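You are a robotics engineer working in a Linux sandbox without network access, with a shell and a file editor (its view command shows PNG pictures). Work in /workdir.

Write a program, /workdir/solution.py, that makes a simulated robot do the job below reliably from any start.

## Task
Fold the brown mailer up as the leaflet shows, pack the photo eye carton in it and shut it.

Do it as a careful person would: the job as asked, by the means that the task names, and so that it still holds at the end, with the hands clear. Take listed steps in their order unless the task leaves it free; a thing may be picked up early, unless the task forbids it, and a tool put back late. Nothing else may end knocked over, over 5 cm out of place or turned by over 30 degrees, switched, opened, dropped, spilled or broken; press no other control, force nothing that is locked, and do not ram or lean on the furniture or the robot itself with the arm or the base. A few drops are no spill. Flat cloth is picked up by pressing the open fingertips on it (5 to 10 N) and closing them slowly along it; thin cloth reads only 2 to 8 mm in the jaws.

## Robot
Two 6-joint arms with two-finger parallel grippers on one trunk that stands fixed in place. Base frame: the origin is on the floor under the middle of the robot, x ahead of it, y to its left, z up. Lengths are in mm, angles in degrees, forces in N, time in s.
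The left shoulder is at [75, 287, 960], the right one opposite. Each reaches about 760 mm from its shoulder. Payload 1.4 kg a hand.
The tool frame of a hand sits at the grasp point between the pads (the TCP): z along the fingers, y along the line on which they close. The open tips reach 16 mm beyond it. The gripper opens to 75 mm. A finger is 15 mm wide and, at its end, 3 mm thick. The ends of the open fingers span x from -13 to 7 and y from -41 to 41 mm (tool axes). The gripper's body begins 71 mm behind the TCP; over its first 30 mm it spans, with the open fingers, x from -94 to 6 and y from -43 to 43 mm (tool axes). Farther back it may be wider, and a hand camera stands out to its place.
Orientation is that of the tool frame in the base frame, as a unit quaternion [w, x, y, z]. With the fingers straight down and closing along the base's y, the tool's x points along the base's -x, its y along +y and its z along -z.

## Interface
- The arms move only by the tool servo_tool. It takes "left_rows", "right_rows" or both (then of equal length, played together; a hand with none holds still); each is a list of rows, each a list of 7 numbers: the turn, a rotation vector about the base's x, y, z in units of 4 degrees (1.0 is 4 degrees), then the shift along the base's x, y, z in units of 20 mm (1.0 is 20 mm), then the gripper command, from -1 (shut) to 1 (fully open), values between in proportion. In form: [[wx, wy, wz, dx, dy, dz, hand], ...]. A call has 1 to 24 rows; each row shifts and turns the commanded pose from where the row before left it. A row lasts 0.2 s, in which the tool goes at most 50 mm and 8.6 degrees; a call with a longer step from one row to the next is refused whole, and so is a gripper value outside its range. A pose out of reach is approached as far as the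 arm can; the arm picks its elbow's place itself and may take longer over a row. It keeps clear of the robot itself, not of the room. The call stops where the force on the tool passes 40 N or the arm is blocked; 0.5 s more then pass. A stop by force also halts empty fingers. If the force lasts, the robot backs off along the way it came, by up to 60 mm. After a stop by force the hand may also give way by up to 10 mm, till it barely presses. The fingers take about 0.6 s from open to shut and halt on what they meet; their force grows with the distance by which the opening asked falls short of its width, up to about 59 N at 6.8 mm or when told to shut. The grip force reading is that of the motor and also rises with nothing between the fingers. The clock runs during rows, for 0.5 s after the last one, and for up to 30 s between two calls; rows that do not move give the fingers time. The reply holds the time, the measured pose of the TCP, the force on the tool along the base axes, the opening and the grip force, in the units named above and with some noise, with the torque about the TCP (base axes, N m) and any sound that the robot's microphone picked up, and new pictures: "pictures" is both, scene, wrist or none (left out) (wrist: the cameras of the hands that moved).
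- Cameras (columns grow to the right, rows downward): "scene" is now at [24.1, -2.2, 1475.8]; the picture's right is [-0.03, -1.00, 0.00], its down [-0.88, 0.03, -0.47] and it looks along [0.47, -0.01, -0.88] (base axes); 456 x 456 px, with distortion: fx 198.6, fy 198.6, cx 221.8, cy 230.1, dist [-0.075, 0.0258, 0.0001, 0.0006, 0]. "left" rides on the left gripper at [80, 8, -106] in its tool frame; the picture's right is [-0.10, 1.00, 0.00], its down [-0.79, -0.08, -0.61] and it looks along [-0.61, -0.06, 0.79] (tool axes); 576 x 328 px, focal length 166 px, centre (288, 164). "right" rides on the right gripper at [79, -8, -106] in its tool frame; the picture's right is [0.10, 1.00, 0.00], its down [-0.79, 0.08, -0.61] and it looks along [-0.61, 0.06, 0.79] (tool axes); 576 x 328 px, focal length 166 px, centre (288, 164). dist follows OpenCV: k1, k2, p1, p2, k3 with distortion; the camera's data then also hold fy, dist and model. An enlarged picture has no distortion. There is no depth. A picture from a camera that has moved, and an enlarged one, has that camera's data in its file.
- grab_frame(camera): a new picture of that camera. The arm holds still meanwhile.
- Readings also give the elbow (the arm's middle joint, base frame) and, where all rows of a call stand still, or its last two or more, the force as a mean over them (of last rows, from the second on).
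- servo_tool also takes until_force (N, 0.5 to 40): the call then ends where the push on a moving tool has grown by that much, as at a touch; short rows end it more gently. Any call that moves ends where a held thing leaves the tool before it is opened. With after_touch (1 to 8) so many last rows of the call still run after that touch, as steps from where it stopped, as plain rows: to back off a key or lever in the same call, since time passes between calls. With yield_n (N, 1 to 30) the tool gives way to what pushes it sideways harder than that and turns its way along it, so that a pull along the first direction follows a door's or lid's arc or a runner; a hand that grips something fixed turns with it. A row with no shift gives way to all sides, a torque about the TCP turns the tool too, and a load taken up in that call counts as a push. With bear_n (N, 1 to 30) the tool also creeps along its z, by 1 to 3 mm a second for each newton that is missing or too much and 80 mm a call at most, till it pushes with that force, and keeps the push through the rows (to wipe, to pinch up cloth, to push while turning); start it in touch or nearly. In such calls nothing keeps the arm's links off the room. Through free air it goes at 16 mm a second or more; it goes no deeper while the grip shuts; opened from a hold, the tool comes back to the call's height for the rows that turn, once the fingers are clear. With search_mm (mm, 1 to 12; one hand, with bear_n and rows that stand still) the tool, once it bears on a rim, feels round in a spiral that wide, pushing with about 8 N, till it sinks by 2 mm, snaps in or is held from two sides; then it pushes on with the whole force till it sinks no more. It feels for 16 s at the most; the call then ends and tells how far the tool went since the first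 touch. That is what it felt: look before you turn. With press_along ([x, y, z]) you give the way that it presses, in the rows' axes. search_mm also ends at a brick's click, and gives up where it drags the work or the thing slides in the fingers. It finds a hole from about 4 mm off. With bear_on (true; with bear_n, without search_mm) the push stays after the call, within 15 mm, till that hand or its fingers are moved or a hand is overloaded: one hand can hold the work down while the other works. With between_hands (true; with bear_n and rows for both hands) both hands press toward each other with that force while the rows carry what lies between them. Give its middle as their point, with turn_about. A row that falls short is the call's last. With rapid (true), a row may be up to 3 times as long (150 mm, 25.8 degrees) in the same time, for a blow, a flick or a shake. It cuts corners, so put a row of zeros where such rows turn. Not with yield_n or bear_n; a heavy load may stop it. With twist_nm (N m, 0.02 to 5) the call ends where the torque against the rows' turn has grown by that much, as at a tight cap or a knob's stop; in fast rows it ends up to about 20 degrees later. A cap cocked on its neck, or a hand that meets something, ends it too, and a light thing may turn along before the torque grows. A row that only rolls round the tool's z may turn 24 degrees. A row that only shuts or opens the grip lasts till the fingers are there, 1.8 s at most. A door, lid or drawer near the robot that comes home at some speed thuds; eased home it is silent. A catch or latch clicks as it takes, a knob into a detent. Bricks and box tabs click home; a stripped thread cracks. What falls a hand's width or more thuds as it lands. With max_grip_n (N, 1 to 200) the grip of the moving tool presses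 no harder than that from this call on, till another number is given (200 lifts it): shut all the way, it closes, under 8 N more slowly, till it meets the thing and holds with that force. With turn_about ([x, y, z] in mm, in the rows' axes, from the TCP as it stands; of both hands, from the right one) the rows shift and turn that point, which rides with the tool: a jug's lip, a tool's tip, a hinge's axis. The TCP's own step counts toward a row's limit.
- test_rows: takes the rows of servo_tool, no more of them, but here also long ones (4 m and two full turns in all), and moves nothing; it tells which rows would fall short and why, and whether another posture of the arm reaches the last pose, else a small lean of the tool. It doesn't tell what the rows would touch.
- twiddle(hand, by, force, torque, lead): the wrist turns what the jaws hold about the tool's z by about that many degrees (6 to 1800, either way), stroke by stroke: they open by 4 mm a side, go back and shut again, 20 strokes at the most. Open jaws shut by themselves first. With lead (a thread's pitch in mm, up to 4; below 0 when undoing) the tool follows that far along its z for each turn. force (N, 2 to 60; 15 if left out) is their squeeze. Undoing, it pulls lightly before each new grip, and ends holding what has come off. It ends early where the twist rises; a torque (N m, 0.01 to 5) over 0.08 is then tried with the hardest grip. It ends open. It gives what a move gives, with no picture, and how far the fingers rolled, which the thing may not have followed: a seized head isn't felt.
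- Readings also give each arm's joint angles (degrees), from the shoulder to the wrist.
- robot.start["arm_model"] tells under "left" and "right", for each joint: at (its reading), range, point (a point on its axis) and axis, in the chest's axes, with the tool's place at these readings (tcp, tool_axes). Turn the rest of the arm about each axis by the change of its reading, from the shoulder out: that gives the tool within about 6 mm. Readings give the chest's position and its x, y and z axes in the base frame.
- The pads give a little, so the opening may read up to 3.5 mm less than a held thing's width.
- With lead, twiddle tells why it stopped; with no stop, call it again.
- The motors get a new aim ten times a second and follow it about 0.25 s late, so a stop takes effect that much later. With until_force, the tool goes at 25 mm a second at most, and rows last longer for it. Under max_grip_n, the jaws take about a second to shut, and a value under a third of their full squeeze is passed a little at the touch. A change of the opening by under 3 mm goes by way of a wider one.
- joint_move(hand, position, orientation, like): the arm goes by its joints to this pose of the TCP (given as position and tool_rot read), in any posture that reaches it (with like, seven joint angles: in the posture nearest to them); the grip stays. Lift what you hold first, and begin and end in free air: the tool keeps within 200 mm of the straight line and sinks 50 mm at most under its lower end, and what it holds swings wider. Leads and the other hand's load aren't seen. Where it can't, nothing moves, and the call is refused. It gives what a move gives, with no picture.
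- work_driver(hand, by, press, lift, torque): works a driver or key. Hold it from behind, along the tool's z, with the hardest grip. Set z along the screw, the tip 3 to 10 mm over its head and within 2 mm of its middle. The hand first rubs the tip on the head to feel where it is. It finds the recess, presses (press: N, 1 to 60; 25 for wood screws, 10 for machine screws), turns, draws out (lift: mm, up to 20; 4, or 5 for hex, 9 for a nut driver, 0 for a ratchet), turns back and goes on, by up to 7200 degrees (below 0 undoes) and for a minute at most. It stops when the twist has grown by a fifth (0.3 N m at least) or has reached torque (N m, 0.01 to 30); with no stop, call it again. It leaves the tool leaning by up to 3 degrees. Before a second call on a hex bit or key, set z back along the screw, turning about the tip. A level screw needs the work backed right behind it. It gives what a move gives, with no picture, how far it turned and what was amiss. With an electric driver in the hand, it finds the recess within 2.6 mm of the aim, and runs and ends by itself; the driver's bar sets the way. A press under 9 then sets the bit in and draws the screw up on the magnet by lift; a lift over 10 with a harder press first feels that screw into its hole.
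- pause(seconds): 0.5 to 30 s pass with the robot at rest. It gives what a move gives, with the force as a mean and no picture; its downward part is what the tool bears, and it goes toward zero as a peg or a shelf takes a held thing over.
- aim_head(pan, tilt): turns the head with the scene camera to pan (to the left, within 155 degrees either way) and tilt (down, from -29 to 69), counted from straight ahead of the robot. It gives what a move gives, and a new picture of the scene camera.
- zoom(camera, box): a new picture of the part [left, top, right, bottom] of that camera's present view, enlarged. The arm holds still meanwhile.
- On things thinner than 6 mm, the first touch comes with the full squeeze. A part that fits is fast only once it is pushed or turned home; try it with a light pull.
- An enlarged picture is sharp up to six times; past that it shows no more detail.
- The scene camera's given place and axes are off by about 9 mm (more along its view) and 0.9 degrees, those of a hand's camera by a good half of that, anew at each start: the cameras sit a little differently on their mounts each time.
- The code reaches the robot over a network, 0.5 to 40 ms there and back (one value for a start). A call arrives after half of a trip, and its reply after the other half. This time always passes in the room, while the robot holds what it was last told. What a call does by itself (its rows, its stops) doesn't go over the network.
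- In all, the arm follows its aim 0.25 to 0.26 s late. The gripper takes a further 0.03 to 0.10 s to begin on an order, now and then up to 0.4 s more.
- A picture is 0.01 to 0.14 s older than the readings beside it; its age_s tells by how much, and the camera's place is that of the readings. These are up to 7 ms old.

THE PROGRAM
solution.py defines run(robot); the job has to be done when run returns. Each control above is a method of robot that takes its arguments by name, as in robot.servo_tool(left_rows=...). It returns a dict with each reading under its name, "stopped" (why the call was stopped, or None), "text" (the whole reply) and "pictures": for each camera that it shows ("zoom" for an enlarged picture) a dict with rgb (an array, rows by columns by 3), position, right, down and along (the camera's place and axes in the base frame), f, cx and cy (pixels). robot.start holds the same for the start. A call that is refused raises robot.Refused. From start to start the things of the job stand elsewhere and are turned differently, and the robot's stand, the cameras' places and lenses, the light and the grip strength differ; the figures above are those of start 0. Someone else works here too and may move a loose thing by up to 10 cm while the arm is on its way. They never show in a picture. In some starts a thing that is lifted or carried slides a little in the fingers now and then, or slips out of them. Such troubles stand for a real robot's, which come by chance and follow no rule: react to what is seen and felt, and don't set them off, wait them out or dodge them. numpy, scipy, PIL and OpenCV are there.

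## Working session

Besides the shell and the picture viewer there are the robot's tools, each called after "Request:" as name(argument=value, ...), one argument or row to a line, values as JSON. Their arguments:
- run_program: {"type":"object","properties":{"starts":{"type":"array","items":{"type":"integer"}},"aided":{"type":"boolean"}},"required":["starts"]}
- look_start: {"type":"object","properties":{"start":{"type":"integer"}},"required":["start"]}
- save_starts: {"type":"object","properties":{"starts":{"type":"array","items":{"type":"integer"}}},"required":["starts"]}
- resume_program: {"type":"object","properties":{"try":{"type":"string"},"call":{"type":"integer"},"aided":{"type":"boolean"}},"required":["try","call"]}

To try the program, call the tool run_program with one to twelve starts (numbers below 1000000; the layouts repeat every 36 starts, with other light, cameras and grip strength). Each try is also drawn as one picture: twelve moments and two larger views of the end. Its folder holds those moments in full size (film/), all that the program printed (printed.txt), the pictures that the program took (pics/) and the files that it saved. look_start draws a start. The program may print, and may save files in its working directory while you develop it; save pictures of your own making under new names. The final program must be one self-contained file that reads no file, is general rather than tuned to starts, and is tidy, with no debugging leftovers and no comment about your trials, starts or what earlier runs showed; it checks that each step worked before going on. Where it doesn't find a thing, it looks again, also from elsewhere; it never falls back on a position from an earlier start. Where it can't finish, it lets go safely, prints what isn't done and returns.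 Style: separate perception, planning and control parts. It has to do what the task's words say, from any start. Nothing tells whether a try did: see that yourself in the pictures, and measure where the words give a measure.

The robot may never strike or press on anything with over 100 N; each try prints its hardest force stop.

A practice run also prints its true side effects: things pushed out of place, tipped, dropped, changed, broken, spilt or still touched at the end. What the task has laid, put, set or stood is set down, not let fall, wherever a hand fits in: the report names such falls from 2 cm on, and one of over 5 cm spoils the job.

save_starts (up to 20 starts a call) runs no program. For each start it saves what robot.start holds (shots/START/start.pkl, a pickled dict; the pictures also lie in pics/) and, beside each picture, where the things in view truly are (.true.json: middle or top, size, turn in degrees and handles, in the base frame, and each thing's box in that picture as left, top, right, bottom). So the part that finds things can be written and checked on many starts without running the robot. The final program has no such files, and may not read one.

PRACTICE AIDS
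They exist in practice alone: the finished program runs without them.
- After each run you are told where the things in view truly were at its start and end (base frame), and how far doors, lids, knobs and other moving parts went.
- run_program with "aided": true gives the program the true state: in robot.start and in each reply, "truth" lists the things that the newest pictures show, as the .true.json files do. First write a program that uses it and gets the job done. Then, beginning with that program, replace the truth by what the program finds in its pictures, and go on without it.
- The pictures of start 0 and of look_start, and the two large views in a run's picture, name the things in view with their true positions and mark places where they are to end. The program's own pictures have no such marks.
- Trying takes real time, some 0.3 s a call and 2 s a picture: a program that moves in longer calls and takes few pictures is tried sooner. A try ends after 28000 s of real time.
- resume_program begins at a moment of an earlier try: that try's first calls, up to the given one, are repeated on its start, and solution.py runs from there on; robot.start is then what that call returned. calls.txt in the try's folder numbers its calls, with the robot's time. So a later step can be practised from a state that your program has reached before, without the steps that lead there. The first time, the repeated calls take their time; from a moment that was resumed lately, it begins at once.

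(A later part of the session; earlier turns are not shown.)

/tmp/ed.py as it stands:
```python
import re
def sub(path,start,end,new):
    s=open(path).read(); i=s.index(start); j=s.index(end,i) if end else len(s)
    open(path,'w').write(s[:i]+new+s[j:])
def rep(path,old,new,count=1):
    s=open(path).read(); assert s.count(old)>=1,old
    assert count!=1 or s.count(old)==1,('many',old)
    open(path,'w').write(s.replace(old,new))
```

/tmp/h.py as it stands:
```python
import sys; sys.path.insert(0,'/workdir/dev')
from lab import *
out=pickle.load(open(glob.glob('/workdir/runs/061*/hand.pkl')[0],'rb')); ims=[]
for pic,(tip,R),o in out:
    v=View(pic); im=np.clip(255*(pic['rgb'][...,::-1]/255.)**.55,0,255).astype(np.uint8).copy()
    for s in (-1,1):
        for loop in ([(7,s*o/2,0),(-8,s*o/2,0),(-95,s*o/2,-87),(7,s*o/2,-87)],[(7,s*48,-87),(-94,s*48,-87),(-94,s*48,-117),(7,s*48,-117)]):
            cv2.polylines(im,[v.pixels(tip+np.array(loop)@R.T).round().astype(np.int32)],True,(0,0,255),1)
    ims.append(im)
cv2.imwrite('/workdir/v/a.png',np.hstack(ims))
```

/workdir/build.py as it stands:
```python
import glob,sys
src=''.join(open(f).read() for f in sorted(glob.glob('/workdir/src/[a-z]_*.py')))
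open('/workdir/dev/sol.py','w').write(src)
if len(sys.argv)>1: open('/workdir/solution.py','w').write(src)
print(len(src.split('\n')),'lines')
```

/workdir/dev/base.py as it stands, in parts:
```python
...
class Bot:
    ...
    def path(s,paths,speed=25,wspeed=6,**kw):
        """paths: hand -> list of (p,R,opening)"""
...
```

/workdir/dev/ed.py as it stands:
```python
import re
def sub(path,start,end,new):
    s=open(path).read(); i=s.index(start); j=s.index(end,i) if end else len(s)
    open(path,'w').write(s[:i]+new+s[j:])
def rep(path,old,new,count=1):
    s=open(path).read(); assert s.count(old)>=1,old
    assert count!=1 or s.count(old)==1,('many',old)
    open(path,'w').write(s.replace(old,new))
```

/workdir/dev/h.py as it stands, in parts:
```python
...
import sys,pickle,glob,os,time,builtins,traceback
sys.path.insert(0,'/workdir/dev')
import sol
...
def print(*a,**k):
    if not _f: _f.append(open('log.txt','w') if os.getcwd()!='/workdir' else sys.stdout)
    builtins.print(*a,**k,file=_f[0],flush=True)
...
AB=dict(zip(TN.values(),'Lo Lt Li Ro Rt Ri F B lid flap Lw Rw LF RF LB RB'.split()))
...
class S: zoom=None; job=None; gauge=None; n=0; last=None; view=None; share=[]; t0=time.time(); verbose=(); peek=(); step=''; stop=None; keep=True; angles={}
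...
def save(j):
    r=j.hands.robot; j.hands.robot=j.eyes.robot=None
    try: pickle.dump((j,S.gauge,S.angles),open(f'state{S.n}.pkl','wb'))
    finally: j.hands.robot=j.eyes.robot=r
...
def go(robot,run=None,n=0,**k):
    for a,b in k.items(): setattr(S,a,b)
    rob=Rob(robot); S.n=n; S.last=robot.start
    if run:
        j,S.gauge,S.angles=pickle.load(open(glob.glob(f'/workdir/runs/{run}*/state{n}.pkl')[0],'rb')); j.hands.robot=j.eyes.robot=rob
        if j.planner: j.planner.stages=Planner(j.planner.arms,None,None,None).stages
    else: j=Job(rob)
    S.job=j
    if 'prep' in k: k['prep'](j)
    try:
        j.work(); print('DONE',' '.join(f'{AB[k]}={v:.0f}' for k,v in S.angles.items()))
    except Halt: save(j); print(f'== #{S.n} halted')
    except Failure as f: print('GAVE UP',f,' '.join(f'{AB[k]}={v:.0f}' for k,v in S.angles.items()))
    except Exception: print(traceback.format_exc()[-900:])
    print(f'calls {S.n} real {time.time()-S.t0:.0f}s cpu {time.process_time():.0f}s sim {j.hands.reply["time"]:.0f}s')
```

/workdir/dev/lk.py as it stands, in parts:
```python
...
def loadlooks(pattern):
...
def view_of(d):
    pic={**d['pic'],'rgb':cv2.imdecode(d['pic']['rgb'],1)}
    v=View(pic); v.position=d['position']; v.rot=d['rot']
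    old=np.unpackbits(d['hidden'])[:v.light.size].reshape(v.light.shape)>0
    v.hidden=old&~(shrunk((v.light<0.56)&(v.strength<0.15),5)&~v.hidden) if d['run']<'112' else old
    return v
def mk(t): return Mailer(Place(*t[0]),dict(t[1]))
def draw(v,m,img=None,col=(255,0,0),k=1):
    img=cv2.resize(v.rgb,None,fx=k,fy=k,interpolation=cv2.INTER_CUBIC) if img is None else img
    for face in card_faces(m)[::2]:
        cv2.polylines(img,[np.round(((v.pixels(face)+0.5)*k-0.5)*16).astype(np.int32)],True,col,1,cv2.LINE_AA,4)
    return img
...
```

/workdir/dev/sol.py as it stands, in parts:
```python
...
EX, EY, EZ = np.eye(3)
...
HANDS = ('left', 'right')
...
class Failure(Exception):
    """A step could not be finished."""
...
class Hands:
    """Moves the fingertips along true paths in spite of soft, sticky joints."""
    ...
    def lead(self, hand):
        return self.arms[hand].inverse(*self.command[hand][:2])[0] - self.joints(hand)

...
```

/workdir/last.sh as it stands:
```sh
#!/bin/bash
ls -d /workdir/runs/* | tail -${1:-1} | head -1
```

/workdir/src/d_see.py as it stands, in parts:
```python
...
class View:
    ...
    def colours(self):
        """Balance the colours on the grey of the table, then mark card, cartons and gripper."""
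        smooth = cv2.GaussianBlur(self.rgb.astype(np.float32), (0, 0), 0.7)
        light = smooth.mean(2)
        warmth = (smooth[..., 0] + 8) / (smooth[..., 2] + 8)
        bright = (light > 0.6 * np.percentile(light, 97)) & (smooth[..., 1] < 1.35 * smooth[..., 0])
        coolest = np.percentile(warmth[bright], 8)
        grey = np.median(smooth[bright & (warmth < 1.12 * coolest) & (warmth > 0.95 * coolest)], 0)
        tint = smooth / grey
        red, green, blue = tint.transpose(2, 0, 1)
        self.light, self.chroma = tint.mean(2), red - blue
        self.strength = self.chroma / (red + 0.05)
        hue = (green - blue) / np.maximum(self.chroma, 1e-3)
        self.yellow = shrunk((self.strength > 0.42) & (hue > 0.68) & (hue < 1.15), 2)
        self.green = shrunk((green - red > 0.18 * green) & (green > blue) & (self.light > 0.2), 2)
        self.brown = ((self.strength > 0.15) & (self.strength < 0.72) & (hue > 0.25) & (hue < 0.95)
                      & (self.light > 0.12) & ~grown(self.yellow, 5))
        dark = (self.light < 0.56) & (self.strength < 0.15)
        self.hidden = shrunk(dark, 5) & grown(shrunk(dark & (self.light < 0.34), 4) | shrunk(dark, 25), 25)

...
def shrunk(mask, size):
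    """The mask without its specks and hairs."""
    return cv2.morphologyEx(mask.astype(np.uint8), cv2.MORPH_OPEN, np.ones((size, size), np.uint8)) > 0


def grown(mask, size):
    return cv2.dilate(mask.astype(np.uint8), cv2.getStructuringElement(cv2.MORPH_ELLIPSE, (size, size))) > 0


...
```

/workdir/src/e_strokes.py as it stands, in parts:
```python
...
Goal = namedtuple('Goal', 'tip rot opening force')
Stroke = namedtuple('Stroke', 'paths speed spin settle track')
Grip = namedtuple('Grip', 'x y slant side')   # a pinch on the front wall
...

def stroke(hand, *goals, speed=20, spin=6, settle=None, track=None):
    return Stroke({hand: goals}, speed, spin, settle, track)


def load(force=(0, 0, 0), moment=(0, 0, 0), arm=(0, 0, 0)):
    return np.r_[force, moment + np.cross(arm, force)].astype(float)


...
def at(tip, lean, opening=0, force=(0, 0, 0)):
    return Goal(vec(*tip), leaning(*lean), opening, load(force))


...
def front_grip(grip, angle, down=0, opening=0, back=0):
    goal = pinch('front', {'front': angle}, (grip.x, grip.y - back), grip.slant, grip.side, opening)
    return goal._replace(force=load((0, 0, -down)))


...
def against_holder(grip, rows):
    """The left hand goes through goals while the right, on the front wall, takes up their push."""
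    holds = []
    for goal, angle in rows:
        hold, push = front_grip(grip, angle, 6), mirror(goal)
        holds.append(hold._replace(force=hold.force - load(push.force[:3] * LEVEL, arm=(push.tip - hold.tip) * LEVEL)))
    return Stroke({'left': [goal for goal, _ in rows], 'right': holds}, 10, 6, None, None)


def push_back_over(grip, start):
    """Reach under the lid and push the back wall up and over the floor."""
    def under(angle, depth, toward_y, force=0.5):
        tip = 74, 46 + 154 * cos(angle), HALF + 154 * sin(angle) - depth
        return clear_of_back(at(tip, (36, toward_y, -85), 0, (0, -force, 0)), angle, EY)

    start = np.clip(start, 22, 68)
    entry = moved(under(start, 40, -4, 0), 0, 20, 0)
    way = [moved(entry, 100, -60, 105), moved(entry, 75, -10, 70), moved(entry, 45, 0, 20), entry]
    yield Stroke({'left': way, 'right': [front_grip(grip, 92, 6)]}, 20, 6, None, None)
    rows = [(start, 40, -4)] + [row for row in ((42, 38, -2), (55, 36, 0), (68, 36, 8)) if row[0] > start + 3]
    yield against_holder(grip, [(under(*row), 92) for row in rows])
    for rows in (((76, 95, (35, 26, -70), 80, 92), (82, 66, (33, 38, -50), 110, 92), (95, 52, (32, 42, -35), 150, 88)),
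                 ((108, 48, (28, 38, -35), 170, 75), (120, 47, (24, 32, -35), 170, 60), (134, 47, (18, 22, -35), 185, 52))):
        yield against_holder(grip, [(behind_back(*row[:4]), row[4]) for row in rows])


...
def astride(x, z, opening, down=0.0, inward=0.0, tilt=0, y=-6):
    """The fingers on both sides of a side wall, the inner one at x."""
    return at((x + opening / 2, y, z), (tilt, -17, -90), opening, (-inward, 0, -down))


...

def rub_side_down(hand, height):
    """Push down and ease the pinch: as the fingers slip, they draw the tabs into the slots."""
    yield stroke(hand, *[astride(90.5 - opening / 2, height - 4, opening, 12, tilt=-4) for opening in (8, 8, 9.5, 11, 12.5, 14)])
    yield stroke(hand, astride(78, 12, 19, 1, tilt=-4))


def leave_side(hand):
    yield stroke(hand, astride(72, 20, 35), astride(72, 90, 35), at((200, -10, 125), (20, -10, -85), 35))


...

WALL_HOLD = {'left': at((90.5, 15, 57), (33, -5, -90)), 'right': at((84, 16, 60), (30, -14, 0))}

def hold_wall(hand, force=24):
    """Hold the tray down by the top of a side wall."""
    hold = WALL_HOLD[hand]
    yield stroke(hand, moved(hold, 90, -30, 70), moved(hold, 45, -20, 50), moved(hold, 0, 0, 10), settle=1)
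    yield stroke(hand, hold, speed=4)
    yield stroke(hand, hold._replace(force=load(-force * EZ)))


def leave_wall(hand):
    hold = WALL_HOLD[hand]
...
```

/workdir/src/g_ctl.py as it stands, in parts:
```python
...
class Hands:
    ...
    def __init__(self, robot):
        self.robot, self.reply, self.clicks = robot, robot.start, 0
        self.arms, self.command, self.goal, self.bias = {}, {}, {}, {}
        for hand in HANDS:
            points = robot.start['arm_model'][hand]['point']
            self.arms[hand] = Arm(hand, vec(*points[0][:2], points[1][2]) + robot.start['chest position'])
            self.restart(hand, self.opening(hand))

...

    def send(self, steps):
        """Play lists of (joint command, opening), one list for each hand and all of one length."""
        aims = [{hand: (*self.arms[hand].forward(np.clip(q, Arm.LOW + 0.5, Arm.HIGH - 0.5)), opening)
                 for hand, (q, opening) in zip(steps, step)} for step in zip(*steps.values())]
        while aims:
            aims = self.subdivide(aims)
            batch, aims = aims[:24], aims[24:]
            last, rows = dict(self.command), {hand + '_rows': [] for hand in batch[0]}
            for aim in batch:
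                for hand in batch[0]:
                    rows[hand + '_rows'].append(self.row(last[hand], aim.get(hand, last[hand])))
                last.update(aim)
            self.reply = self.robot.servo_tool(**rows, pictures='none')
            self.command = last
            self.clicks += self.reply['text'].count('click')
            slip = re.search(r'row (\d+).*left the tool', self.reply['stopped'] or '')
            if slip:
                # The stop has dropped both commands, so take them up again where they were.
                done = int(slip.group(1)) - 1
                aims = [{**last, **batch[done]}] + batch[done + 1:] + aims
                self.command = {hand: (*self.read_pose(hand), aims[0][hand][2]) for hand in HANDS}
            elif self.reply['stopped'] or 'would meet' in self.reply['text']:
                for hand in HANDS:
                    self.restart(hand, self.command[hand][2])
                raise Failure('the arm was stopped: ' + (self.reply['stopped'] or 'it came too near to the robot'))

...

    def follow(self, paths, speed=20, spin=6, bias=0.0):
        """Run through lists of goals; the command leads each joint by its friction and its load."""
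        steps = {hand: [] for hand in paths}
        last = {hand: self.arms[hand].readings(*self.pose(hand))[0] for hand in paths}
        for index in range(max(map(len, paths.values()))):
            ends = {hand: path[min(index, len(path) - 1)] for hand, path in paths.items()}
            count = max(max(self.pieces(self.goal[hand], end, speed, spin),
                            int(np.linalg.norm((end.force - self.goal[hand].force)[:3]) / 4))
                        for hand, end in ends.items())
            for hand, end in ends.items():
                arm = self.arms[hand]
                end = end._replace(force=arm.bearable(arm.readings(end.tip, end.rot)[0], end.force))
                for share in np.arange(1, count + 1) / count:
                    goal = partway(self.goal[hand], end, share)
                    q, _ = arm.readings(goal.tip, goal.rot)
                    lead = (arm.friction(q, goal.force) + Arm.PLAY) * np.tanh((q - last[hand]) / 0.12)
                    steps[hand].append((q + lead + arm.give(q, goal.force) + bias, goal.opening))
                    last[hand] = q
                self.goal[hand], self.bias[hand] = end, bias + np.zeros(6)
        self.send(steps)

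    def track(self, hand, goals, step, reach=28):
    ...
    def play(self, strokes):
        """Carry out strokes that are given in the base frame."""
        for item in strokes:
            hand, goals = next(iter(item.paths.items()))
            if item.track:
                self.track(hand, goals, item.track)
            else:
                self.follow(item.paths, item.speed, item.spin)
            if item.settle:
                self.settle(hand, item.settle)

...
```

```bash
cd /workdir; python3 - <<'E'
import sys; sys.path.insert(0,'/workdir/dev')
from ed import *
p='/workdir/src/d_see.py'
rep(p,"grown(shrunk(dark & (self.light < 0.34), 4), 25)","grown(shrunk(dark & (self.light < 0.34), 4) | shrunk(dark, 25), 25)")
E
python3 build.py; ls runs/113_start11; sed -n '196,212p' runs/113_start11/calls.txt | cut -c1-260
cat > solution.py <<'E'
import sys; sys.path.insert(0,'/workdir/dev')
from h import *
import h
_send=Hands.send
def send(s,steps):
    try: _send(s,steps)
    finally:
        if S.n>198 : print('      ',S.n,s.reply['left_ft_force'],s.reply['stopped'] or '', 'lead',s.lead('left'))
Hands.send=send
def run(robot):
    go(robot,'113_start11',189,tries=2,only=('F','B','Lo','Lt','Li'),verbose=('lock_side_l',),stop='tuck_ears_r')
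E
```

```text
2232 lines
calls.txt
film
film.png
log.txt
looks.pkl
pics
printed.txt
solution.py
state136.pkl
state162.pkl
state189.pkl
196 339.1 s servo_tool
197 343.7 s servo_tool
198 345.6 s servo_tool
199 350.4 s servo_tool
200 352.1 s servo_tool
201 353.6 s servo_tool
202 355.6 s servo_tool
203 356.7 s servo_tool
204 359.0 s servo_tool
205 361.7 s servo_tool
206 362.7 s servo_tool
207 364.8 s servo_tool
208 366.7 s servo_tool
209 369.8 s servo_tool
210 373.4 s servo_tool
211 376.3 s servo_tool
212 380.2 s servo_tool
```

Request:
resume_program(
  try="runs/113_start11",
  call=189,
  aided=true,
)

```text
start 11: the program ran to its end; ended at 365 s after 19 calls; force stops 0; side effects: mailer front is still touched; picture: runs/114_start11/film.png
truly, at the start (base frame, mm): brown mailer middle [360.0, -55.0, 731.0], turned -55.0 degrees; photo eye carton middle [531.0, -270.0, 743.0], turned 168.0 degrees; brown mailer inside top [363.0, -53.0, 733.0], turned -55.0 degrees; brown mailer left wall top middle [273.0, 67.0, 731.0], turned to 0.0 degrees (shut 90.0, open 0.0); brown mailer left outer wall middle [290.0, 43.0, 731.0], turned to -0.0 degrees (shut 90.0, open 0.0); brown mailer left inner wall middle [256.0, 91.0, 731.0], turned to 0.0 degrees (shut 90.0, open 0.0); brown mailer left front ear middle [227.0, -8.0, 731.0], turned to -0.0 degrees (shut 90.0, open 0.0); brown mailer left back ear middle [360.0, 86.0, 731.0], turned to 0.0 degrees (shut 90.0, open 0.0); brown mailer right front ear middle [359.0, -196.0, 731.0], turned to -0.0 degrees (shut 90.0, open 0.0); brown mailer front wall middle [292.0, -103.0, 731.0], turned to 0.0 degrees (shut 90.0, open 0.0); brown mailer back wall middle [428.0, -7.0, 731.0], turned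 to -0.0 degrees (shut 90.0, open 0.0); brown mailer left lid wing middle [437.0, 123.0, 731.0], turned to 0.0 degrees (shut 90.0, open 0.0); brown mailer right outer wall middle [429.0, -153.0, 731.0], turned to -0.0 degrees (shut 90.0, open 0.0); brown mailer right wall top middle [446.0, -177.0, 731.0], turned to 0.0 degrees (shut 90.0, open 0.0); brown mailer right inner wall middle [463.0, -201.0, 731.0], turned to 0.0 degrees (shut 90.0, open 0.0); brown mailer lid middle [494.0, 40.0, 731.0], turned to -0.0 degrees (shut 90.0, open 0.0)
truly, at the end (base frame, mm): brown mailer middle [366.0, -91.0, 732.0], turned -79.0 degrees; photo eye carton middle [531.0, -270.0, 743.0], turned 168.0 degrees; brown mailer inside top [370.0, -90.0, 733.0], turned -79.0 degrees; brown mailer right front ear middle [327.0, -214.0, 757.0], turned to -8.2 degrees (shut 90.0, open 0.0); brown mailer front wall middle [309.0, -101.0, 758.0], turned to 87.5 degrees (shut 90.0, open 0.0); brown mailer right outer wall middle [388.0, -209.0, 732.0], turned to 0.6 degrees (shut 90.0, open 0.0); brown mailer right wall top middle [393.0, -238.0, 732.0], turned to 0.2 degrees (shut 90.0, open 0.0); brown mailer right inner wall middle [399.0, -267.0, 733.0], turned to 0.1 degrees (shut 90.0, open 0.0); brown mailer right back ear middle [449.0, -191.0, 756.0], turned to -12.7 degrees (shut 90.0, open 0.0); brown mailer left lid wing middle [411.0, 21.0, 840.0], turned to 1.2 degrees (shut 90.0, open 0.0); brown mailer back wall middle [423.0, -80.0, 758.0], turned to 85.9 degrees (shut 90.0, open 0.0); brown mailer left wall top middle [349.0, -2.0, 785.0], turned to 81.6 degrees (shut 90.0, open 0.0); brown mailer right lid wing middle [448.0, -178.0, 840.0], turned to 1.2 degrees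 (shut 90.0, open 0.0); brown mailer left outer wall middle [349.0, 1.0, 758.0], turned to 89.5 degrees (shut 90.0, open 0.0); brown mailer left front ear middle [317.0, -8.0, 758.0], turned to 89.5 degrees (shut 90.0, open 0.0); brown mailer left inner wall middle [350.0, -6.0, 759.0], turned to 97.5 degrees (shut 90.0, open 0.0)
truly, parts that move: brown mailer left wall top turns from 90 (shut) to 0 (open) degrees: 0 at the start, 0 to 99.1 on the way, 81.6 at the end; brown mailer left outer wall turns from 90 (shut) to 0 (open) degrees: -0 at the start, -0 to 90.5 on the way, 89.5 at the end; brown mailer left inner wall turns from 90 (shut) to 0 (open) degrees: 0 at the start, 0 to 108.9 on the way, 97.5 at the end; brown mailer left front ear turns from 90 (shut) to 0 (open) degrees: -0 at the start, -20.4 to 155.7 on the way, 89.5 at the end; brown mailer left back ear turns from 90 (shut) to 0 (open) degrees: 0 at the start, -12.8 to 152.5 on the way, 89.5 at the end; brown mailer right front ear turns from 90 (shut) to 0 (open) degrees: -0 at the start, -20.4 to -0 on the way, -8.2 at the end; brown mailer front wall turns from 90 (shut) to 0 (open) degrees: 0 at the start, 0 to 144.5 on the way, 87.5 at the end; brown mailer back wall turns from 90 (shut) to 0 (open) degrees: -0 at the start, -0 to 86.1 on the way, 85.9 at the end
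```

```bash
cd /workdir; cut -c1-370 $(./last.sh)/log.txt
```

```text
== #189 lock_side_l t73
 #190 r [-23.3 -53.9 139. ] e [-6.9  2.6 -0.3] 2d o2.4 g57 
 #191 r [ 63.4 -58.7  26.1] e [ 0.6 -0.9  0.2] 2d o2.1 g57 
#192 look lock_side 0.98 err[0.4 0.9]-0.1 mv[ 1. -1.]-2 Lo18/?
 #194 l [218.6   8.   14. ] e [ 0.6 -0.  -1. ] 1d o0.0 g44 
 #195 l [181.6   3.9  38.6] e [ 1.6 -4.1 -1.4] 1d o0.0 g44 
 #196 l [99.5 -4.2 95.8] e [ 1.5 -4.2  0.3] 1d o0.0 g44 
 #197 l [108.1  70.9  89.2] e [ 4.5 -2.4 -3.8] 2d o74.6 g0 
 #198 l [108.6  10.2  91.7] e [ 5.1  4.9 -1.2] 2d o74.7 g0 
       199 [-3.6, 5.0, 0.3]  lead [ 0.7  1.2 -1.5  0.9  1.1  2.7]
 #199 l [102.7 -17.9  91.6] e [ 5.7 -1.9 -3.4] 2d o0.2 g40 
       200 [-2.7, 6.8, 1.8]  lead [ 0.6  2.1 -1.9 -0.2  0.   1.4]
 #200 l [ 71.9 -16.9  71.7] e [11.  -0.9  0.2] 2d o0.2 g40 
       201 [-3.2, 4.8, 1.1]  lead [-0.2  1.7 -1.1 -0.1  0.2 -0.3]
 #201 l [ 72.3 -15.8  53.9] e [ 0.3 -5.8 -4.1] 1d o50.3 g0 
       202 [-3.0, 3.2, 4.1]  lead [-0.5  2.2 -0.7 -0.4  1.3 -0.4]
 #202 l [ 76.1 -13.8  30. ] e [-0.4 -7.8  2. ] 1d o40.7 g0 
       203 [-3.4, 3.6, 3.4]  lead [-0.3  2.  -0.8  0.5  1.   0.2]
 #203 l [ 80.1 -11.4  21.4] e [-1.4 -5.4  1.4] 1d o35.8 g0 
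       204 [-0.7, 0.3, -1.1]  lead [-0.1 -0.2 -0.3 -0.   0.4 -0.5]
 #204 l [90.3 -8.1 23.6] e [-0.2 -2.1 -0.8] 1d o9.7 g21 
   #205 ! heard: click, click
       205 [1.8, -1.6, 4.1]  lead [-0.3  2.   0.9  1.7  0.  -0.6]
 #205 l [ 94.1 -15.9   6.3] e [  3.6  -9.9 -13.3] 2d o14.6 g0 
       206 [-3.4, 3.1, 2.2]  lead [ 0.2  1.6 -1.1 -0.7  0.6  0.1]
 #206 l [ 89.7 -10.2   9.4] e [ 2.2 -4.2 -2.6] 1d o19.5 g0 
       207 [3.0, -1.8, 0.2]  lead [-0.8 -0.9  0.2 -0.5 -2.3 -2.3]
 #207 l [202.5 -10.5 121.7] e [ 2.5 -0.5 -3.3] 2d o35.5 g0 
#208 look lock_side 0.88 err[0.  1.1]-0.2 mv[-1. -0.]1 B87/86 LF90/90 LB90/? Lo89/90
== #208 halted
calls 208 real 120s cpu 3s sim 365s
```

```bash
cd /workdir; python3 - <<'E'
import sys; sys.path.insert(0,'/workdir/dev')
from ed import *
rep('/workdir/dev/h.py',"except Failure as f: print('GAVE UP'","except Failure as f: save(j); print('GAVE UP'")
E
for s in 9 6 13 5 2; do grep -E "look lock_side|click" runs/111_start$s/log.txt | awk '{printf "%s %s %s| ",$1,$2,$4} END{print ""}'; done
cat > solution.py <<'E'
import sys; sys.path.insert(0,'/workdir/dev')
from h import *
import h
_sq=sol.squeeze_side; done=[]
def sq(*a):
    if not done and S.step=='lock_side_l': done.append(1); raise Failure('forced')
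    return _sq(*a)
def prep(j): sol.squeeze_side=sq
def run(robot):
    go(robot,'113_start11',189,tries=2,only=('F','B','Lo','Lt','Li'),verbose=('lock_side_l',),prep=prep)
E
```

```text
#199 look 0.71| #221 ! click,| #225 look 0.73| #258 look 0.55| #281 ! click,| #284 look 0.61| 
#215 look 0.71| #241 look 0.62| #247 ! click,| #250 look 0.60| #283 look 0.63| #303 ! click,| #306 look 0.80| 
#200 look 0.75| #216 ! click,| #219 look 0.69| #255 look 0.61| #275 ! click,| #278 look 0.87| 
#196 look 0.75| #226 look 0.81| Trouble in step| #250 ! click,| #253 look 0.77| #289 look 0.59| #315 look 0.94| #320 ! click,| #323 look 0.94| 
#219 look 0.65| #233 ! click,| #236 look 0.64| #275 look 0.59| #289 ! click,| #292 look 0.87| 
```

Request:
resume_program(
  try="runs/113_start11",
  call=189,
  aided=true,
)

```text
start 11: the program ran to its end; ended at 955 s after 411 calls; force stops 0; side effects: mailer lid is still touched; mailer flap is still touched; picture: runs/115_start11/film.png
truly, at the start (base frame, mm): brown mailer middle [360.0, -55.0, 731.0], turned -55.0 degrees; photo eye carton middle [531.0, -270.0, 743.0], turned 168.0 degrees; brown mailer inside top [363.0, -53.0, 733.0], turned -55.0 degrees; brown mailer left wall top middle [273.0, 67.0, 731.0], turned to 0.0 degrees (shut 90.0, open 0.0); brown mailer left outer wall middle [290.0, 43.0, 731.0], turned to -0.0 degrees (shut 90.0, open 0.0); brown mailer left inner wall middle [256.0, 91.0, 731.0], turned to 0.0 degrees (shut 90.0, open 0.0); brown mailer left front ear middle [227.0, -8.0, 731.0], turned to -0.0 degrees (shut 90.0, open 0.0); brown mailer left back ear middle [360.0, 86.0, 731.0], turned to 0.0 degrees (shut 90.0, open 0.0); brown mailer right front ear middle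 [359.0, -196.0, 731.0], turned to -0.0 degrees (shut 90.0, open 0.0); brown mailer front wall middle [292.0, -103.0, 731.0], turned to 0.0 degrees (shut 90.0, open 0.0); brown mailer back wall middle [428.0, -7.0, 731.0], turned to -0.0 degrees (shut 90.0, open 0.0); brown mailer left lid wing middle [437.0, 123.0, 731.0], turned to 0.0 degrees (shut 90.0, open 0.0); brown mailer right outer wall middle [429.0, -153.0, 731.0], turned to -0.0 degrees (shut 90.0, open 0.0); brown mailer right wall top middle [446.0, -177.0, 731.0], turned to 0.0 degrees (shut 90.0, open 0.0); brown mailer right inner wall middle [463.0, -201.0, 731.0], turned to 0.0 degrees (shut 90.0, open 0.0); brown mailer lid middle [494.0, 40.0, 731.0], turned to -0.0 degrees (shut 90.0, open 0.0)
truly, at the end (base frame, mm): brown mailer middle [298.0, 92.0, 732.0], turned -119.0 degrees; photo eye carton middle [292.0, 75.0, 746.0], turned -114.0 degrees; brown mailer inside top [301.0, 90.0, 733.0], turned -119.0 degrees; brown mailer lid middle [323.0, 78.0, 833.0], turned to 27.4 degrees (shut 90.0, open 0.0); brown mailer tuck flap middle [283.0, 100.0, 868.0], turned to 95.1 degrees (shut 90.0, open 0.0); brown mailer right lid wing middle [265.0, 8.0, 825.0], turned to 68.3 degrees (shut 90.0, open 0.0); brown mailer back wall middle [347.0, 65.0, 758.0], turned to 91.5 degrees (shut 90.0, open 0.0); brown mailer right wall top middle [254.0, 13.0, 784.0], turned to 95.8 degrees (shut 90.0, open 0.0); brown mailer front wall middle [248.0, 119.0, 758.0], turned to 89.2 degrees (shut 90.0, open 0.0); brown mailer left lid wing middle [347.0, 158.0, 824.0], turned to 89.4 degrees (shut 90.0, open 0.0); brown mailer right inner wall middle [256.0, 16.0, 758.0], turned to 83.9 degrees (shut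 90.0, open 0.0); brown mailer right outer wall middle [253.0, 10.0, 758.0], turned to 89.4 degrees (shut 90.0, open 0.0); brown mailer right back ear middle [281.0, -2.0, 756.0], turned to 89.5 degrees (shut 90.0, open 0.0); brown mailer left wall top middle [342.0, 171.0, 785.0], turned to 82.1 degrees (shut 90.0, open 0.0); brown mailer right front ear middle [226.0, 29.0, 757.0], turned to 89.5 degrees (shut 90.0, open 0.0); brown mailer left inner wall middle [340.0, 168.0, 759.0], turned to 97.0 degrees (shut 90.0, open 0.0)
truly, parts that move: brown mailer left wall top turns from 90 (shut) to 0 (open) degrees: 0 at the start, 0 to 99 on the way, 82.1 at the end; brown mailer left outer wall turns from 90 (shut) to 0 (open) degrees: -0 at the start, -0 to 90.5 on the way, 89.5 at the end; brown mailer left inner wall turns from 90 (shut) to 0 (open) degrees: 0 at the start, 0 to 112.2 on the way, 97 at the end; brown mailer left front ear turns from 90 (shut) to 0 (open) degrees: -0 at the start, -0 to 90 on the way, 89.5 at the end; brown mailer left back ear turns from 90 (shut) to 0 (open) degrees: 0 at the start, 0 to 94.1 on the way, 89.5 at the end; brown mailer right front ear turns from 90 (shut) to 0 (open) degrees: -0 at the start, -8.2 to 155.5 on the way, 89.5 at the end; brown mailer front wall turns from 90 (shut) to 0 (open) degrees: 0 at the start, 0 to 92.4 on the way, 89.2 at the end; brown mailer back wall turns from 90 (shut) to 0 (open) degrees: -0 at the start, -0 to 91.5 on the way, 91.5 at the end
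```

```bash
cd /workdir; cut -c1-170 $(./last.sh)/log.txt | tail -n +13
```

```text
 #202 l [ 76.  -13.3  29.6] e [-0.5 -7.3  1.6] 1d o41.2 g0 
 #203 l [ 81.4 -11.   22.4] e [-0.1 -5.   2.4] 1d o31.8 g1 
Trouble in the step "lock the side wall on the left": forced.
#210 look attempt 0.17 0.95 err[-0.4  1.4]-0.1 mv[2. 1.]2 
#211 look pinch_front 0.96 err[-0.4  1.4]-0.1 mv[ 0. -1.]0 
 #214 r [ 61.7 -68.2  65.1] e [-0.3  1.9 -0.5] 0d o40.1 g0 
 #215 r [ 60.6 -66.1  24.3] e [-1.4 -4.3 -2.2] 1d o40.1 g0 
 #216 r [ 61.6 -61.2  25.2] e [-0.4  0.6 -1.2] 0d o2.1 g57 
 #217 r [ 61.  -51.2  25.2] e [-1.   5.3 -1.8] 2d o2.1 g57 
#218 look pinch_front 0.91 err[-0.8  1.4]-0.5 mv[0. 4.]-0 F88/89 Li62/22
 #222 l [125.5 -15.9  48.3] e [ 0.6 -1.3  0.5] 0d o59.8 g1 
 #223 l [ 69.6 -14.9  46.8] e [-0.8 -1.9  0.5] 1d o54.8 g0 
 #224 l [ 75.6 -11.3  30.9] e [-0.9 -5.3  2.9] 1d o41.2 g1 
 #225 l [79.5 -9.5 23.2] e [-2.  -3.5  3.2] 1d o33.0 g1 
 #226 l [87.6 -6.2 28.9] e [-2.9 -0.2  2.7] 1d o8.8 g29 
 #227 l [ 91.3 -12.1  10.6] e [  0.8  -6.1 -14.3] 2d o13.5 g1 
 #228 l [91.5 -9.3  7.4] e [ 4.  -3.3 -4.6] 1d o18.8 g0 
 #229 l [89.6 -5.7  8.4] e [-0.9  0.3 -2.1] 1d o9.9 g16 
 #230 l [89.3 -8.1  4.8] e [-1.2 -2.1  0.5] 1d o13.7 g0 
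 #231 l [89.3 -7.7 11.5] e [ 1.8 -1.7 -0.5] 0d o18.6 g0 
 #232 l [89.5 -3.  15.1] e [-1.   3.   0.6] 1d o10.0 g19 
   #233 ! heard: click, click
 #233 l [91.7 -8.7  5.5] e [ 1.2 -2.7 -5.6] 1d o13.9 g0 
 #234 l [92.  -8.5  9.6] e [ 4.5 -2.5 -2.4] 1d o19.1 g0 
 #235 l [202.  -12.1 123.8] e [ 2.  -2.1 -1.2] 1d o35.3 g0 
#236 look lock_side 0.91 err[0.2 1.4]-0.5 mv[ 2. -2.]0 B85/84 LF90/90 LB90/? Lo89/90
== #236 tuck_ears_r t92
#240 look pinch_front 0.99 err[0.3 1.3]-0.6 mv[-0. -1.]1 
#248 look pinch_front 0.96 err[0.1 1.1]-0.3 mv[-0. -2.]0 F89/90
#252 look bring 0.77 err[-0.6  2.2]-0.4 mv[-1. -5.]0 F87/91
#267 look tuck_ears 0.79 err[-0.7  2. ]-0.2 mv[ 1. -2.]0 B84/84 RF79/79 RB89/?
== #267 lock_side_r t153
#270 look lock_side 0.75 err[-0.9  2.2]0.2 mv[-2. -4.]1 Ro18/?
   #291 ! heard: click, click
#294 look lock_side 0.79 err[-0.2  2.3]-0.4 mv[-3.  2.]1 B90/89 RF90/90 RB89/? Ro89/?
== #294 pack t238
#298 look bring 0.85 err[-1.   2.3]-0.1 mv[-3.  0.]0 F87/90
#302 look pack 0.97 err[-0.2  2.2]-0.2 mv[ 0. -2.]1 
#303 carton carton_is_packed None None inf 
#304 carton find_carton [ 514. -276.  168.] 26 1.1 err[0.5 1.5]-0 z13 tilt0
transfer 1.2 back [ 0.1 -0.   1. ] x [ 1.  -0.  -0.1]
#309 carton reach_carton [ 519. -273.  168.] 26 1.1 err[-4.  -1.9]1 z13 tilt0
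#318 look pack 0.98 err[-0.7  2. ]-0.2 mv[ 1. -2.]0 
   #324 ! the right forearm leant on something, up to 4 N
   #325 ! the right forearm leant on something, up to 5 N
#329 look pack 0.98 err[-0.2  2. ]-0.1 mv[-4.  8.]-6 
#330 carton carton_is_packed [353.  40.  90.] 48 1.5 err[ 1.1 -0.5]2 z16 tilt0
== #330 fold_wing_l t287
#331 look lean_on 0.96 err[-0.1  2.1]-0.1 mv[ 0. -2.]0 
#340 look lean_on 0.95 err[-0.5  2.1]-0.0 mv[ 1. -2.]0 
#341 look fold_wing 0.97 err[-0.5  2. ]-0.0 mv[ 0. -2.]0 Lw-0/?
#362 look fold_wing 0.95 err[-0.4  1.9]-0.3 mv[ 0. -1.]-0 Lw91/90
== #362 fold_wing_r t339
#366 look lean_on 0.95 err[-0.4  2.1]-0.3 mv[ 0. -2.]0 
#374 look lean_on 0.92 err[-0.4  2.1]-0.3 mv[ 0. -2.]0 
#375 look fold_wing 0.93 err[-0.4  2.1]-0.2 mv[ 0. -2.]0 Rw1/?
#400 look fold_wing 0.17 0.13 0.27 0.44 err[-10.9   5.2]2.0 mv[-1. -3.]1 Lo96/90 Rw77/71
== #400 fold_flap t407
#412 look fold_flap 0.53 0.68 err[-0.2  2.3]-0.3 mv[ 9. -5.]-1 B100/87 lid-0/2 flap-10/55
Trouble in the step "fold the flap": the flap is not creased.
#416 look attempt 0.62 err[0.2 1.9]-0.5 mv[ 0. -2.]0 
#420 look lean_on 0.57 0.54 0.55 0.54 err[0.3 1.9]-0.5 mv[-0. -2.]0 
#431 look lean_on 0.56 0.57 0.58 0.62 err[0.3 2.2]-0.3 mv[-0. -2.]0 B100/87 flap-10/55
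#444 look fold_flap 0.92 err[-0.1  2. ]-0.2 mv[-0. -6.]-2 B85/84 lid2/3 flap63/63
== #444 shut_lid t511
   #468 ! stopped in row 2 (right hand): the held thing left the tool; the commanded pose is now the
   #471 ! stopped in row 1 (right hand): the held thing left the tool; the commanded pose is now the
   #473 ! stopped in row 1 (right hand): the held thing left the tool; the commanded pose is now the
   #475 ! stopped in row 1 (right hand): the held thing left the tool; the commanded pose is now the
   #526 ! stopped in row 4 (right hand): the held thing left the tool; the commanded pose is now the
#534 look shut_lid -0.80 0.01 0.88 err[-1.5  2.1]0.0 mv[ -6. -39.]-16 B92/? lid5/? flap89/62 Rw76/69
Trouble in the step "shut the lid": the lid does not stay shut.
#536 look attempt 0.87 err[-1.5  2.1]-0.0 mv[ 1. -2.]-0 flap89/62 Rw76/69
#537 look lean_on 0.87 err[-1.5  2.1]-0.0 mv[ 2. -2.]0 flap89/62 Rw76/69
#545 look lean_on 0.77 err[-1.2  2. ]-0.1 mv[ 1. -2.]0 flap89/62 Rw76/69
   #569 ! stopped in row 1 (right hand): the held thing left the tool; the commanded pose is now the
   #575 ! stopped in row 1 (right hand): the held thing left the tool; the commanded pose is now the
   #576 ! stopped in row 1 (right hand): the held thing left the tool; the commanded pose is now the
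   #580 ! stopped in row 2 (right hand): the held thing left the tool; the commanded pose is now the
   #584 ! stopped in row 1 (right hand): the held thing left the tool; the commanded pose is now the
   #585 ! stopped in row 2 (right hand): the held thing left the tool; the commanded pose is now the
   #586 ! stopped in row 2 (right hand): the held thing left the tool; the commanded pose is now the
   #595 ! right hand out of reach, approached as far as the arm can: row 1 (row 1: the arm would mee
Trouble in the step "shut the lid": the arm was stopped: it came too near to the robot.
   #596 ! right hand out of reach, approached as far as the arm can: row 4 (row 4: the arm would mee
   #597 ! right hand out of reach, approached as far as the arm can: row 4 (row 4: the arm would mee
   #598 ! right hand out of reach, approached as far as the arm can: row 4 (row 4: the arm would mee
GAVE UP shut the lid Li=97 Ro=89 Rt=96 Ri=84 F=89 RF=90 Lo=90 Lt=82 B=92 lid=27 Lw=89 LF=90 LB=90 RB=90 flap=95 Rw=68
calls 600 real 691s cpu 42s sim 954s
```

```bash
cd /workdir; cat > dev/sl.py <<'E'
"""show saved looks: sl.py run n n n"""
import sys; sys.path.insert(0,'/workdir/dev')
from lk import *
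L=[d for d in loadlooks(sys.argv[1]) if str(d['n']) in sys.argv[2:]]
imgs=[]
for d in L:
    v=view_of(d); print(d['n'],d['who'],{AB[k]:round(x) for k,x in d['true'][1].items()})
    imgs.append((v.rgb,draw(v,mk(d['est']))))
save([i[0] for i in imgs]+[i[1] for i in imgs],'/workdir/v/a.png',len(imgs))
E
python3 dev/sl.py 115_start11 375 400 534; grep -n "Rw\|right lid wing" runs/115_start11/printed.txt | head -3
```

```text
375 fold_wing {'Lo': 90, 'Lt': 81, 'Li': 98, 'Rt': 82, 'Ri': 98, 'F': 90, 'B': 89, 'lid': -1, 'flap': 0, 'Lw': 90, 'LF': 90, 'LB': 90, 'RB': 90}
400 fold_wing {'Lo': 90, 'Lt': 81, 'Li': 98, 'Rt': 82, 'Ri': 98, 'F': 90, 'B': 88, 'lid': 2, 'flap': 0, 'Lw': 90, 'Rw': 71, 'LF': 90, 'LB': 90}
534 shut_lid {'Lo': 90, 'Lt': 82, 'Li': 97, 'F': 89, 'flap': 62, 'Lw': 90, 'Rw': 69, 'LF': 90, 'LB': 90}
```

View /workdir/v/a.png

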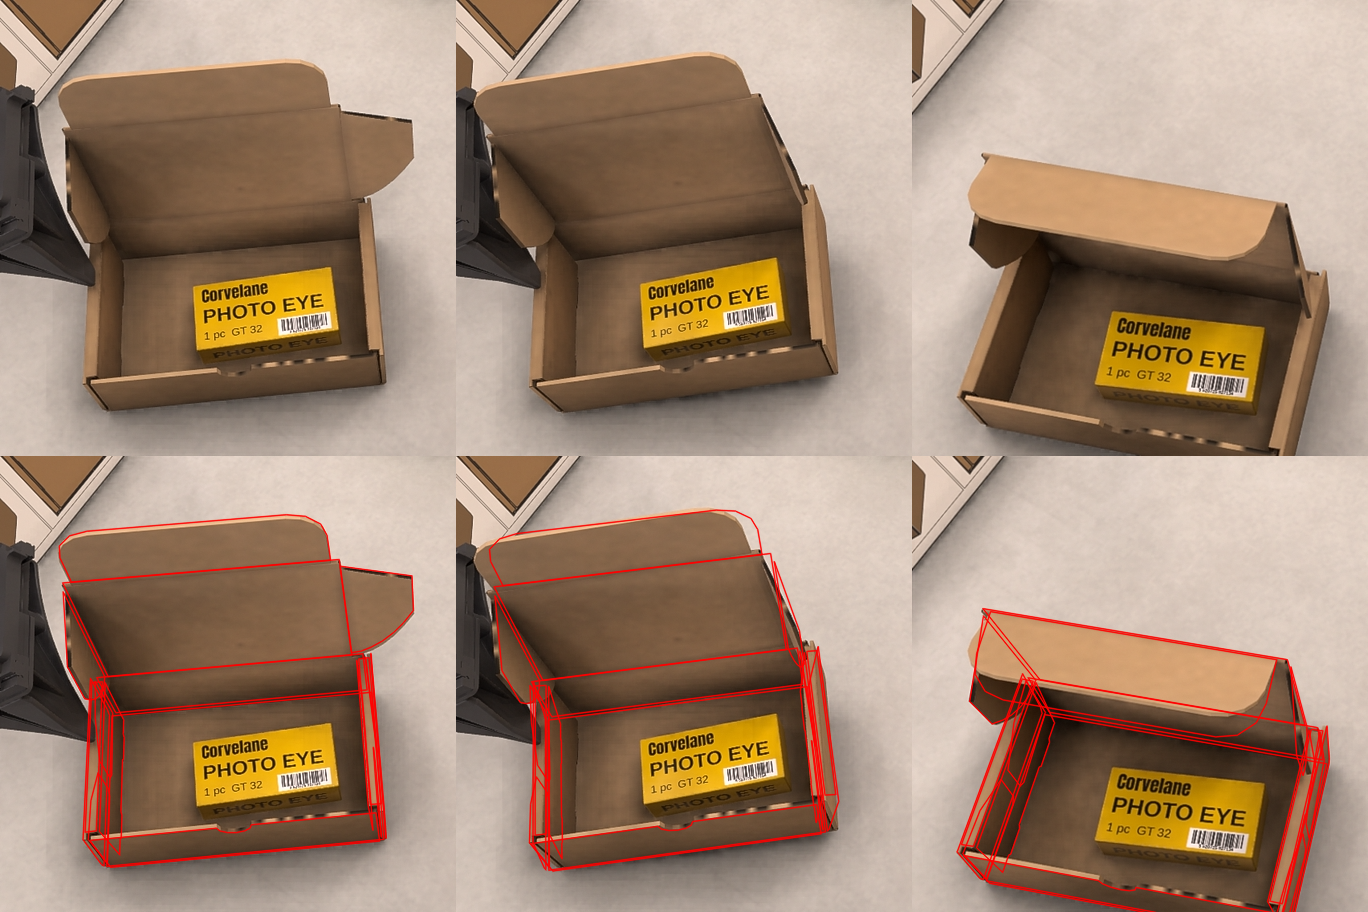

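```bash
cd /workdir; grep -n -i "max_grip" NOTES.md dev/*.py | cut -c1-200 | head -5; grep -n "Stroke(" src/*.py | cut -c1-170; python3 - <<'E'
import sys; sys.path.insert(0,'/workdir/dev')
from ed import *
p='/workdir/src/e_strokes.py'
rep(p,"Stroke = namedtuple('Stroke', 'paths speed spin settle track')","FULL_GRIP = 200\nStroke = namedtuple('Stroke', 'paths speed spin settle track squeeze', defaults=(20, 6, None, None, FULL_GRIP))")
rep(p,"""def stroke(hand, *goals, speed=20, spin=6, settle=None, track=None):
    return Stroke({hand: goals}, speed, spin, settle, track)""","""def stroke(hand, *goals, **manner):
    return Stroke({hand: goals}, **manner)""")
rep(p,"'right': holds}, 10, 6, None, None)","'right': holds}, speed=10)")
rep(p,"[front_grip(grip, 92, 6)]}, 20, 6, None, None)","[front_grip(grip, 92, 6)]})")
sub(p,"def rub_side_down(","def leave_side",'''def rub_side_down(hand, height):
    """Push down with a light pinch: as the fingers slip, they draw the tabs into the slots."""
    yield stroke(hand, *[astride(86.5, height - sink, 8, force, tilt=-4)._replace(opening=0)
                         for sink, force in ((0, 0), (0, 0), (2, 12), (8, 20), (8, 20))], squeeze=8)
    yield stroke(hand, astride(86.5, 10, 8, 2, tilt=-4)._replace(opening=0), astride(78, 12, 19, 1, tilt=-4), squeeze=8)


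''')
rep(p,"at((90.5, 15, 57), (33, -5, -90))","at((89, 15, 57), (33, -5, -90))")
rep(p,"hold._replace(force=load(-force * EZ)))\n\n\ndef leave_wall","hold._replace(force=load((-0.12 * force, 0, -force))))\n\n\ndef leave_wall")
p='/workdir/src/g_ctl.py'
rep(p,"        self.arms, self.command, self.goal, self.bias = {}, {}, {}, {}\n","        self.arms, self.command, self.goal, self.bias = {}, {}, {}, {}\n        self.squeeze = dict.fromkeys(HANDS, FULL_GRIP)\n")
rep(p,"    def send(self, steps):","    def send(self, steps, squeeze=FULL_GRIP):")
rep(p,"""            self.reply = self.robot.servo_tool(**rows, pictures='none')
""","""            limit = {'max_grip_n': squeeze} if any(self.squeeze[hand] != squeeze for hand in steps) else {}
            self.squeeze.update(dict.fromkeys(batch[0] if limit else (), squeeze))
            self.reply = self.robot.servo_tool(**rows, **limit, pictures='none')
""")
rep(p,"def follow(self, paths, speed=20, spin=6, bias=0.0):","def follow(self, paths, speed=20, spin=6, squeeze=FULL_GRIP, bias=0.0):")
rep(p,"        self.send(steps)\n","        self.send(steps, squeeze)\n")
rep(p,"self.follow(item.paths, item.speed, item.spin)","self.follow(item.paths, item.speed, item.spin, item.squeeze)")
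rep('/workdir/dev/h.py',"        if j.planner: j.planner.stages","        j.hands.__dict__.setdefault('squeeze',dict.fromkeys(HANDS,200))\n        if j.planner: j.planner.stages")
E
python3 build.py; grep -h "==.*lock_side" runs/111_start{5,9,6}/log.txt
cat > solution.py <<'E'
import sys; sys.path.insert(0,'/workdir/dev')
from h import *
def run(robot):
    go(robot,'113_start11',189,tries=1,only=('F','B','Lo','Lt','Li'),verbose=('lock_side_l','lock_side_r'),stop='pack')
E
```

```text
NOTES.md:37:FLICK works (run 035): tool y along outward dir, roll -3.5deg start, press 16N, close with max_grip_n 8..14, roll to 14deg about inner finger -> panel 20deg, rest 4.6. Release force BEFORE
NOTES.md:40:Flick holds reliably only to ~14deg (slips at ~17, cause unknown); r0=-1.2,N=18,max_grip 12, wait 1.6s, slow start. Position-mode grip fails. => hand-over: other hand slides under while fl
src/e_strokes.py:18:    return Stroke({hand: goals}, speed, spin, settle, track)
src/e_strokes.py:200:    return Stroke({'left': [goal for goal, _ in rows], 'right': holds}, 10, 6, None, None)
src/e_strokes.py:212:    yield Stroke({'left': way, 'right': [front_grip(grip, 92, 6)]}, 20, 6, None, None)
2237 lines
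== #193 lock_side_l t341
== #286 lock_side_r t501
== #196 lock_side_l t372
== #253 lock_side_r t485
== #212 lock_side_l t365
== #280 lock_side_r t487
```

Request:
resume_program(
  try="runs/113_start11",
  call=189,
  aided=true,
)

```text
start 11: the program ran to its end; ended at 478 s after 74 calls; force stops 0; side effects: mailer front is still touched; picture: runs/116_start11/film.png
truly, at the start (base frame, mm): brown mailer middle [360.0, -55.0, 731.0], turned -55.0 degrees; photo eye carton middle [531.0, -270.0, 743.0], turned 168.0 degrees; brown mailer inside top [363.0, -53.0, 733.0], turned -55.0 degrees; brown mailer left wall top middle [273.0, 67.0, 731.0], turned to 0.0 degrees (shut 90.0, open 0.0); brown mailer left outer wall middle [290.0, 43.0, 731.0], turned to -0.0 degrees (shut 90.0, open 0.0); brown mailer left inner wall middle [256.0, 91.0, 731.0], turned to 0.0 degrees (shut 90.0, open 0.0); brown mailer left front ear middle [227.0, -8.0, 731.0], turned to -0.0 degrees (shut 90.0, open 0.0); brown mailer left back ear middle [360.0, 86.0, 731.0], turned to 0.0 degrees (shut 90.0, open 0.0); brown mailer right front ear middle [359.0, -196.0, 731.0], turned to -0.0 degrees (shut 90.0, open 0.0); brown mailer front wall middle [292.0, -103.0, 731.0], turned to 0.0 degrees (shut 90.0, open 0.0); brown mailer back wall middle [428.0, -7.0, 731.0], turned to -0.0 degrees (shut 90.0, open 0.0); brown mailer left lid wing middle [437.0, 123.0, 731.0], turned to 0.0 degrees (shut 90.0, open 0.0); brown mailer right outer wall middle [429.0, -153.0, 731.0], turned to -0.0 degrees (shut 90.0, open 0.0); brown mailer right wall top middle [446.0, -177.0, 731.0], turned to 0.0 degrees (shut 90.0, open 0.0); brown mailer right inner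 wall middle [463.0, -201.0, 731.0], turned to 0.0 degrees (shut 90.0, open 0.0); brown mailer lid middle [494.0, 40.0, 731.0], turned to -0.0 degrees (shut 90.0, open 0.0)
truly, at the end (base frame, mm): brown mailer middle [359.0, 111.0, 732.0], turned -99.0 degrees; photo eye carton middle [531.0, -270.0, 743.0], turned 168.0 degrees; brown mailer inside top [363.0, 111.0, 733.0], turned -99.0 degrees; brown mailer left front ear middle [342.0, 206.0, 758.0], turned to 89.5 degrees (shut 90.0, open 0.0); brown mailer front wall middle [303.0, 121.0, 758.0], turned to 87.9 degrees (shut 90.0, open 0.0); brown mailer left inner wall middle [373.0, 197.0, 760.0], turned to 99.0 degrees (shut 90.0, open 0.0); brown mailer left outer wall middle [374.0, 204.0, 758.0], turned to 89.5 degrees (shut 90.0, open 0.0); brown mailer left wall top middle [374.0, 200.0, 785.0], turned to 80.1 degrees (shut 90.0, open 0.0); brown mailer left back ear middle [406.0, 195.0, 757.0], turned to 89.5 degrees (shut 90.0, open 0.0); brown mailer back wall middle [416.0, 102.0, 758.0], turned to 88.9 degrees (shut 90.0, open 0.0); brown mailer right lid wing middle [403.0, 2.0, 841.0], turned to -0.4 degrees (shut 90.0, open 0.0); brown mailer right wall top middle [345.0, 22.0, 785.0], turned to 80.3 degrees (shut 90.0, open 0.0); brown mailer left lid wing middle [435.0, 202.0, 841.0], turned to 1.3 degrees (shut 90.0, open 0.0); brown mailer right front ear middle [313.0, 28.0, 758.0], turned to 89.5 degrees (shut 90.0, open 0.0); brown mailer lid middle [419.0, 102.0, 839.0], turned to -1.5 degrees (shut 90.0, open 0.0); brown mailer right inner wall middle [346.0, 26.0, 760.0], turned to 98.8 degrees (shut 90.0, open 0.0)
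truly, parts that move: brown mailer left wall top turns from 90 (shut) to 0 (open) degrees: 0 at the start, 0 to 99 on the way, 80.1 at the end; brown mailer left outer wall turns from 90 (shut) to 0 (open) degrees: -0 at the start, -0 to 90.5 on the way, 89.5 at the end; brown mailer left inner wall turns from 90 (shut) to 0 (open) degrees: 0 at the start, 0 to 111.6 on the way, 99 at the end; brown mailer left front ear turns from 90 (shut) to 0 (open) degrees: -0 at the start, -0 to 90 on the way, 89.5 at the end; brown mailer left back ear turns from 90 (shut) to 0 (open) degrees: 0 at the start, 0 to 90.1 on the way, 89.5 at the end; brown mailer right front ear turns from 90 (shut) to 0 (open) degrees: -0 at the start, -8.2 to 157.1 on the way, 89.5 at the end; brown mailer front wall turns from 90 (shut) to 0 (open) degrees: 0 at the start, 0 to 92.4 on the way, 87.9 at the end; brown mailer back wall turns from 90 (shut) to 0 (open) degrees: -0 at the start, -0 to 90 on the way, 88.9 at the end
```

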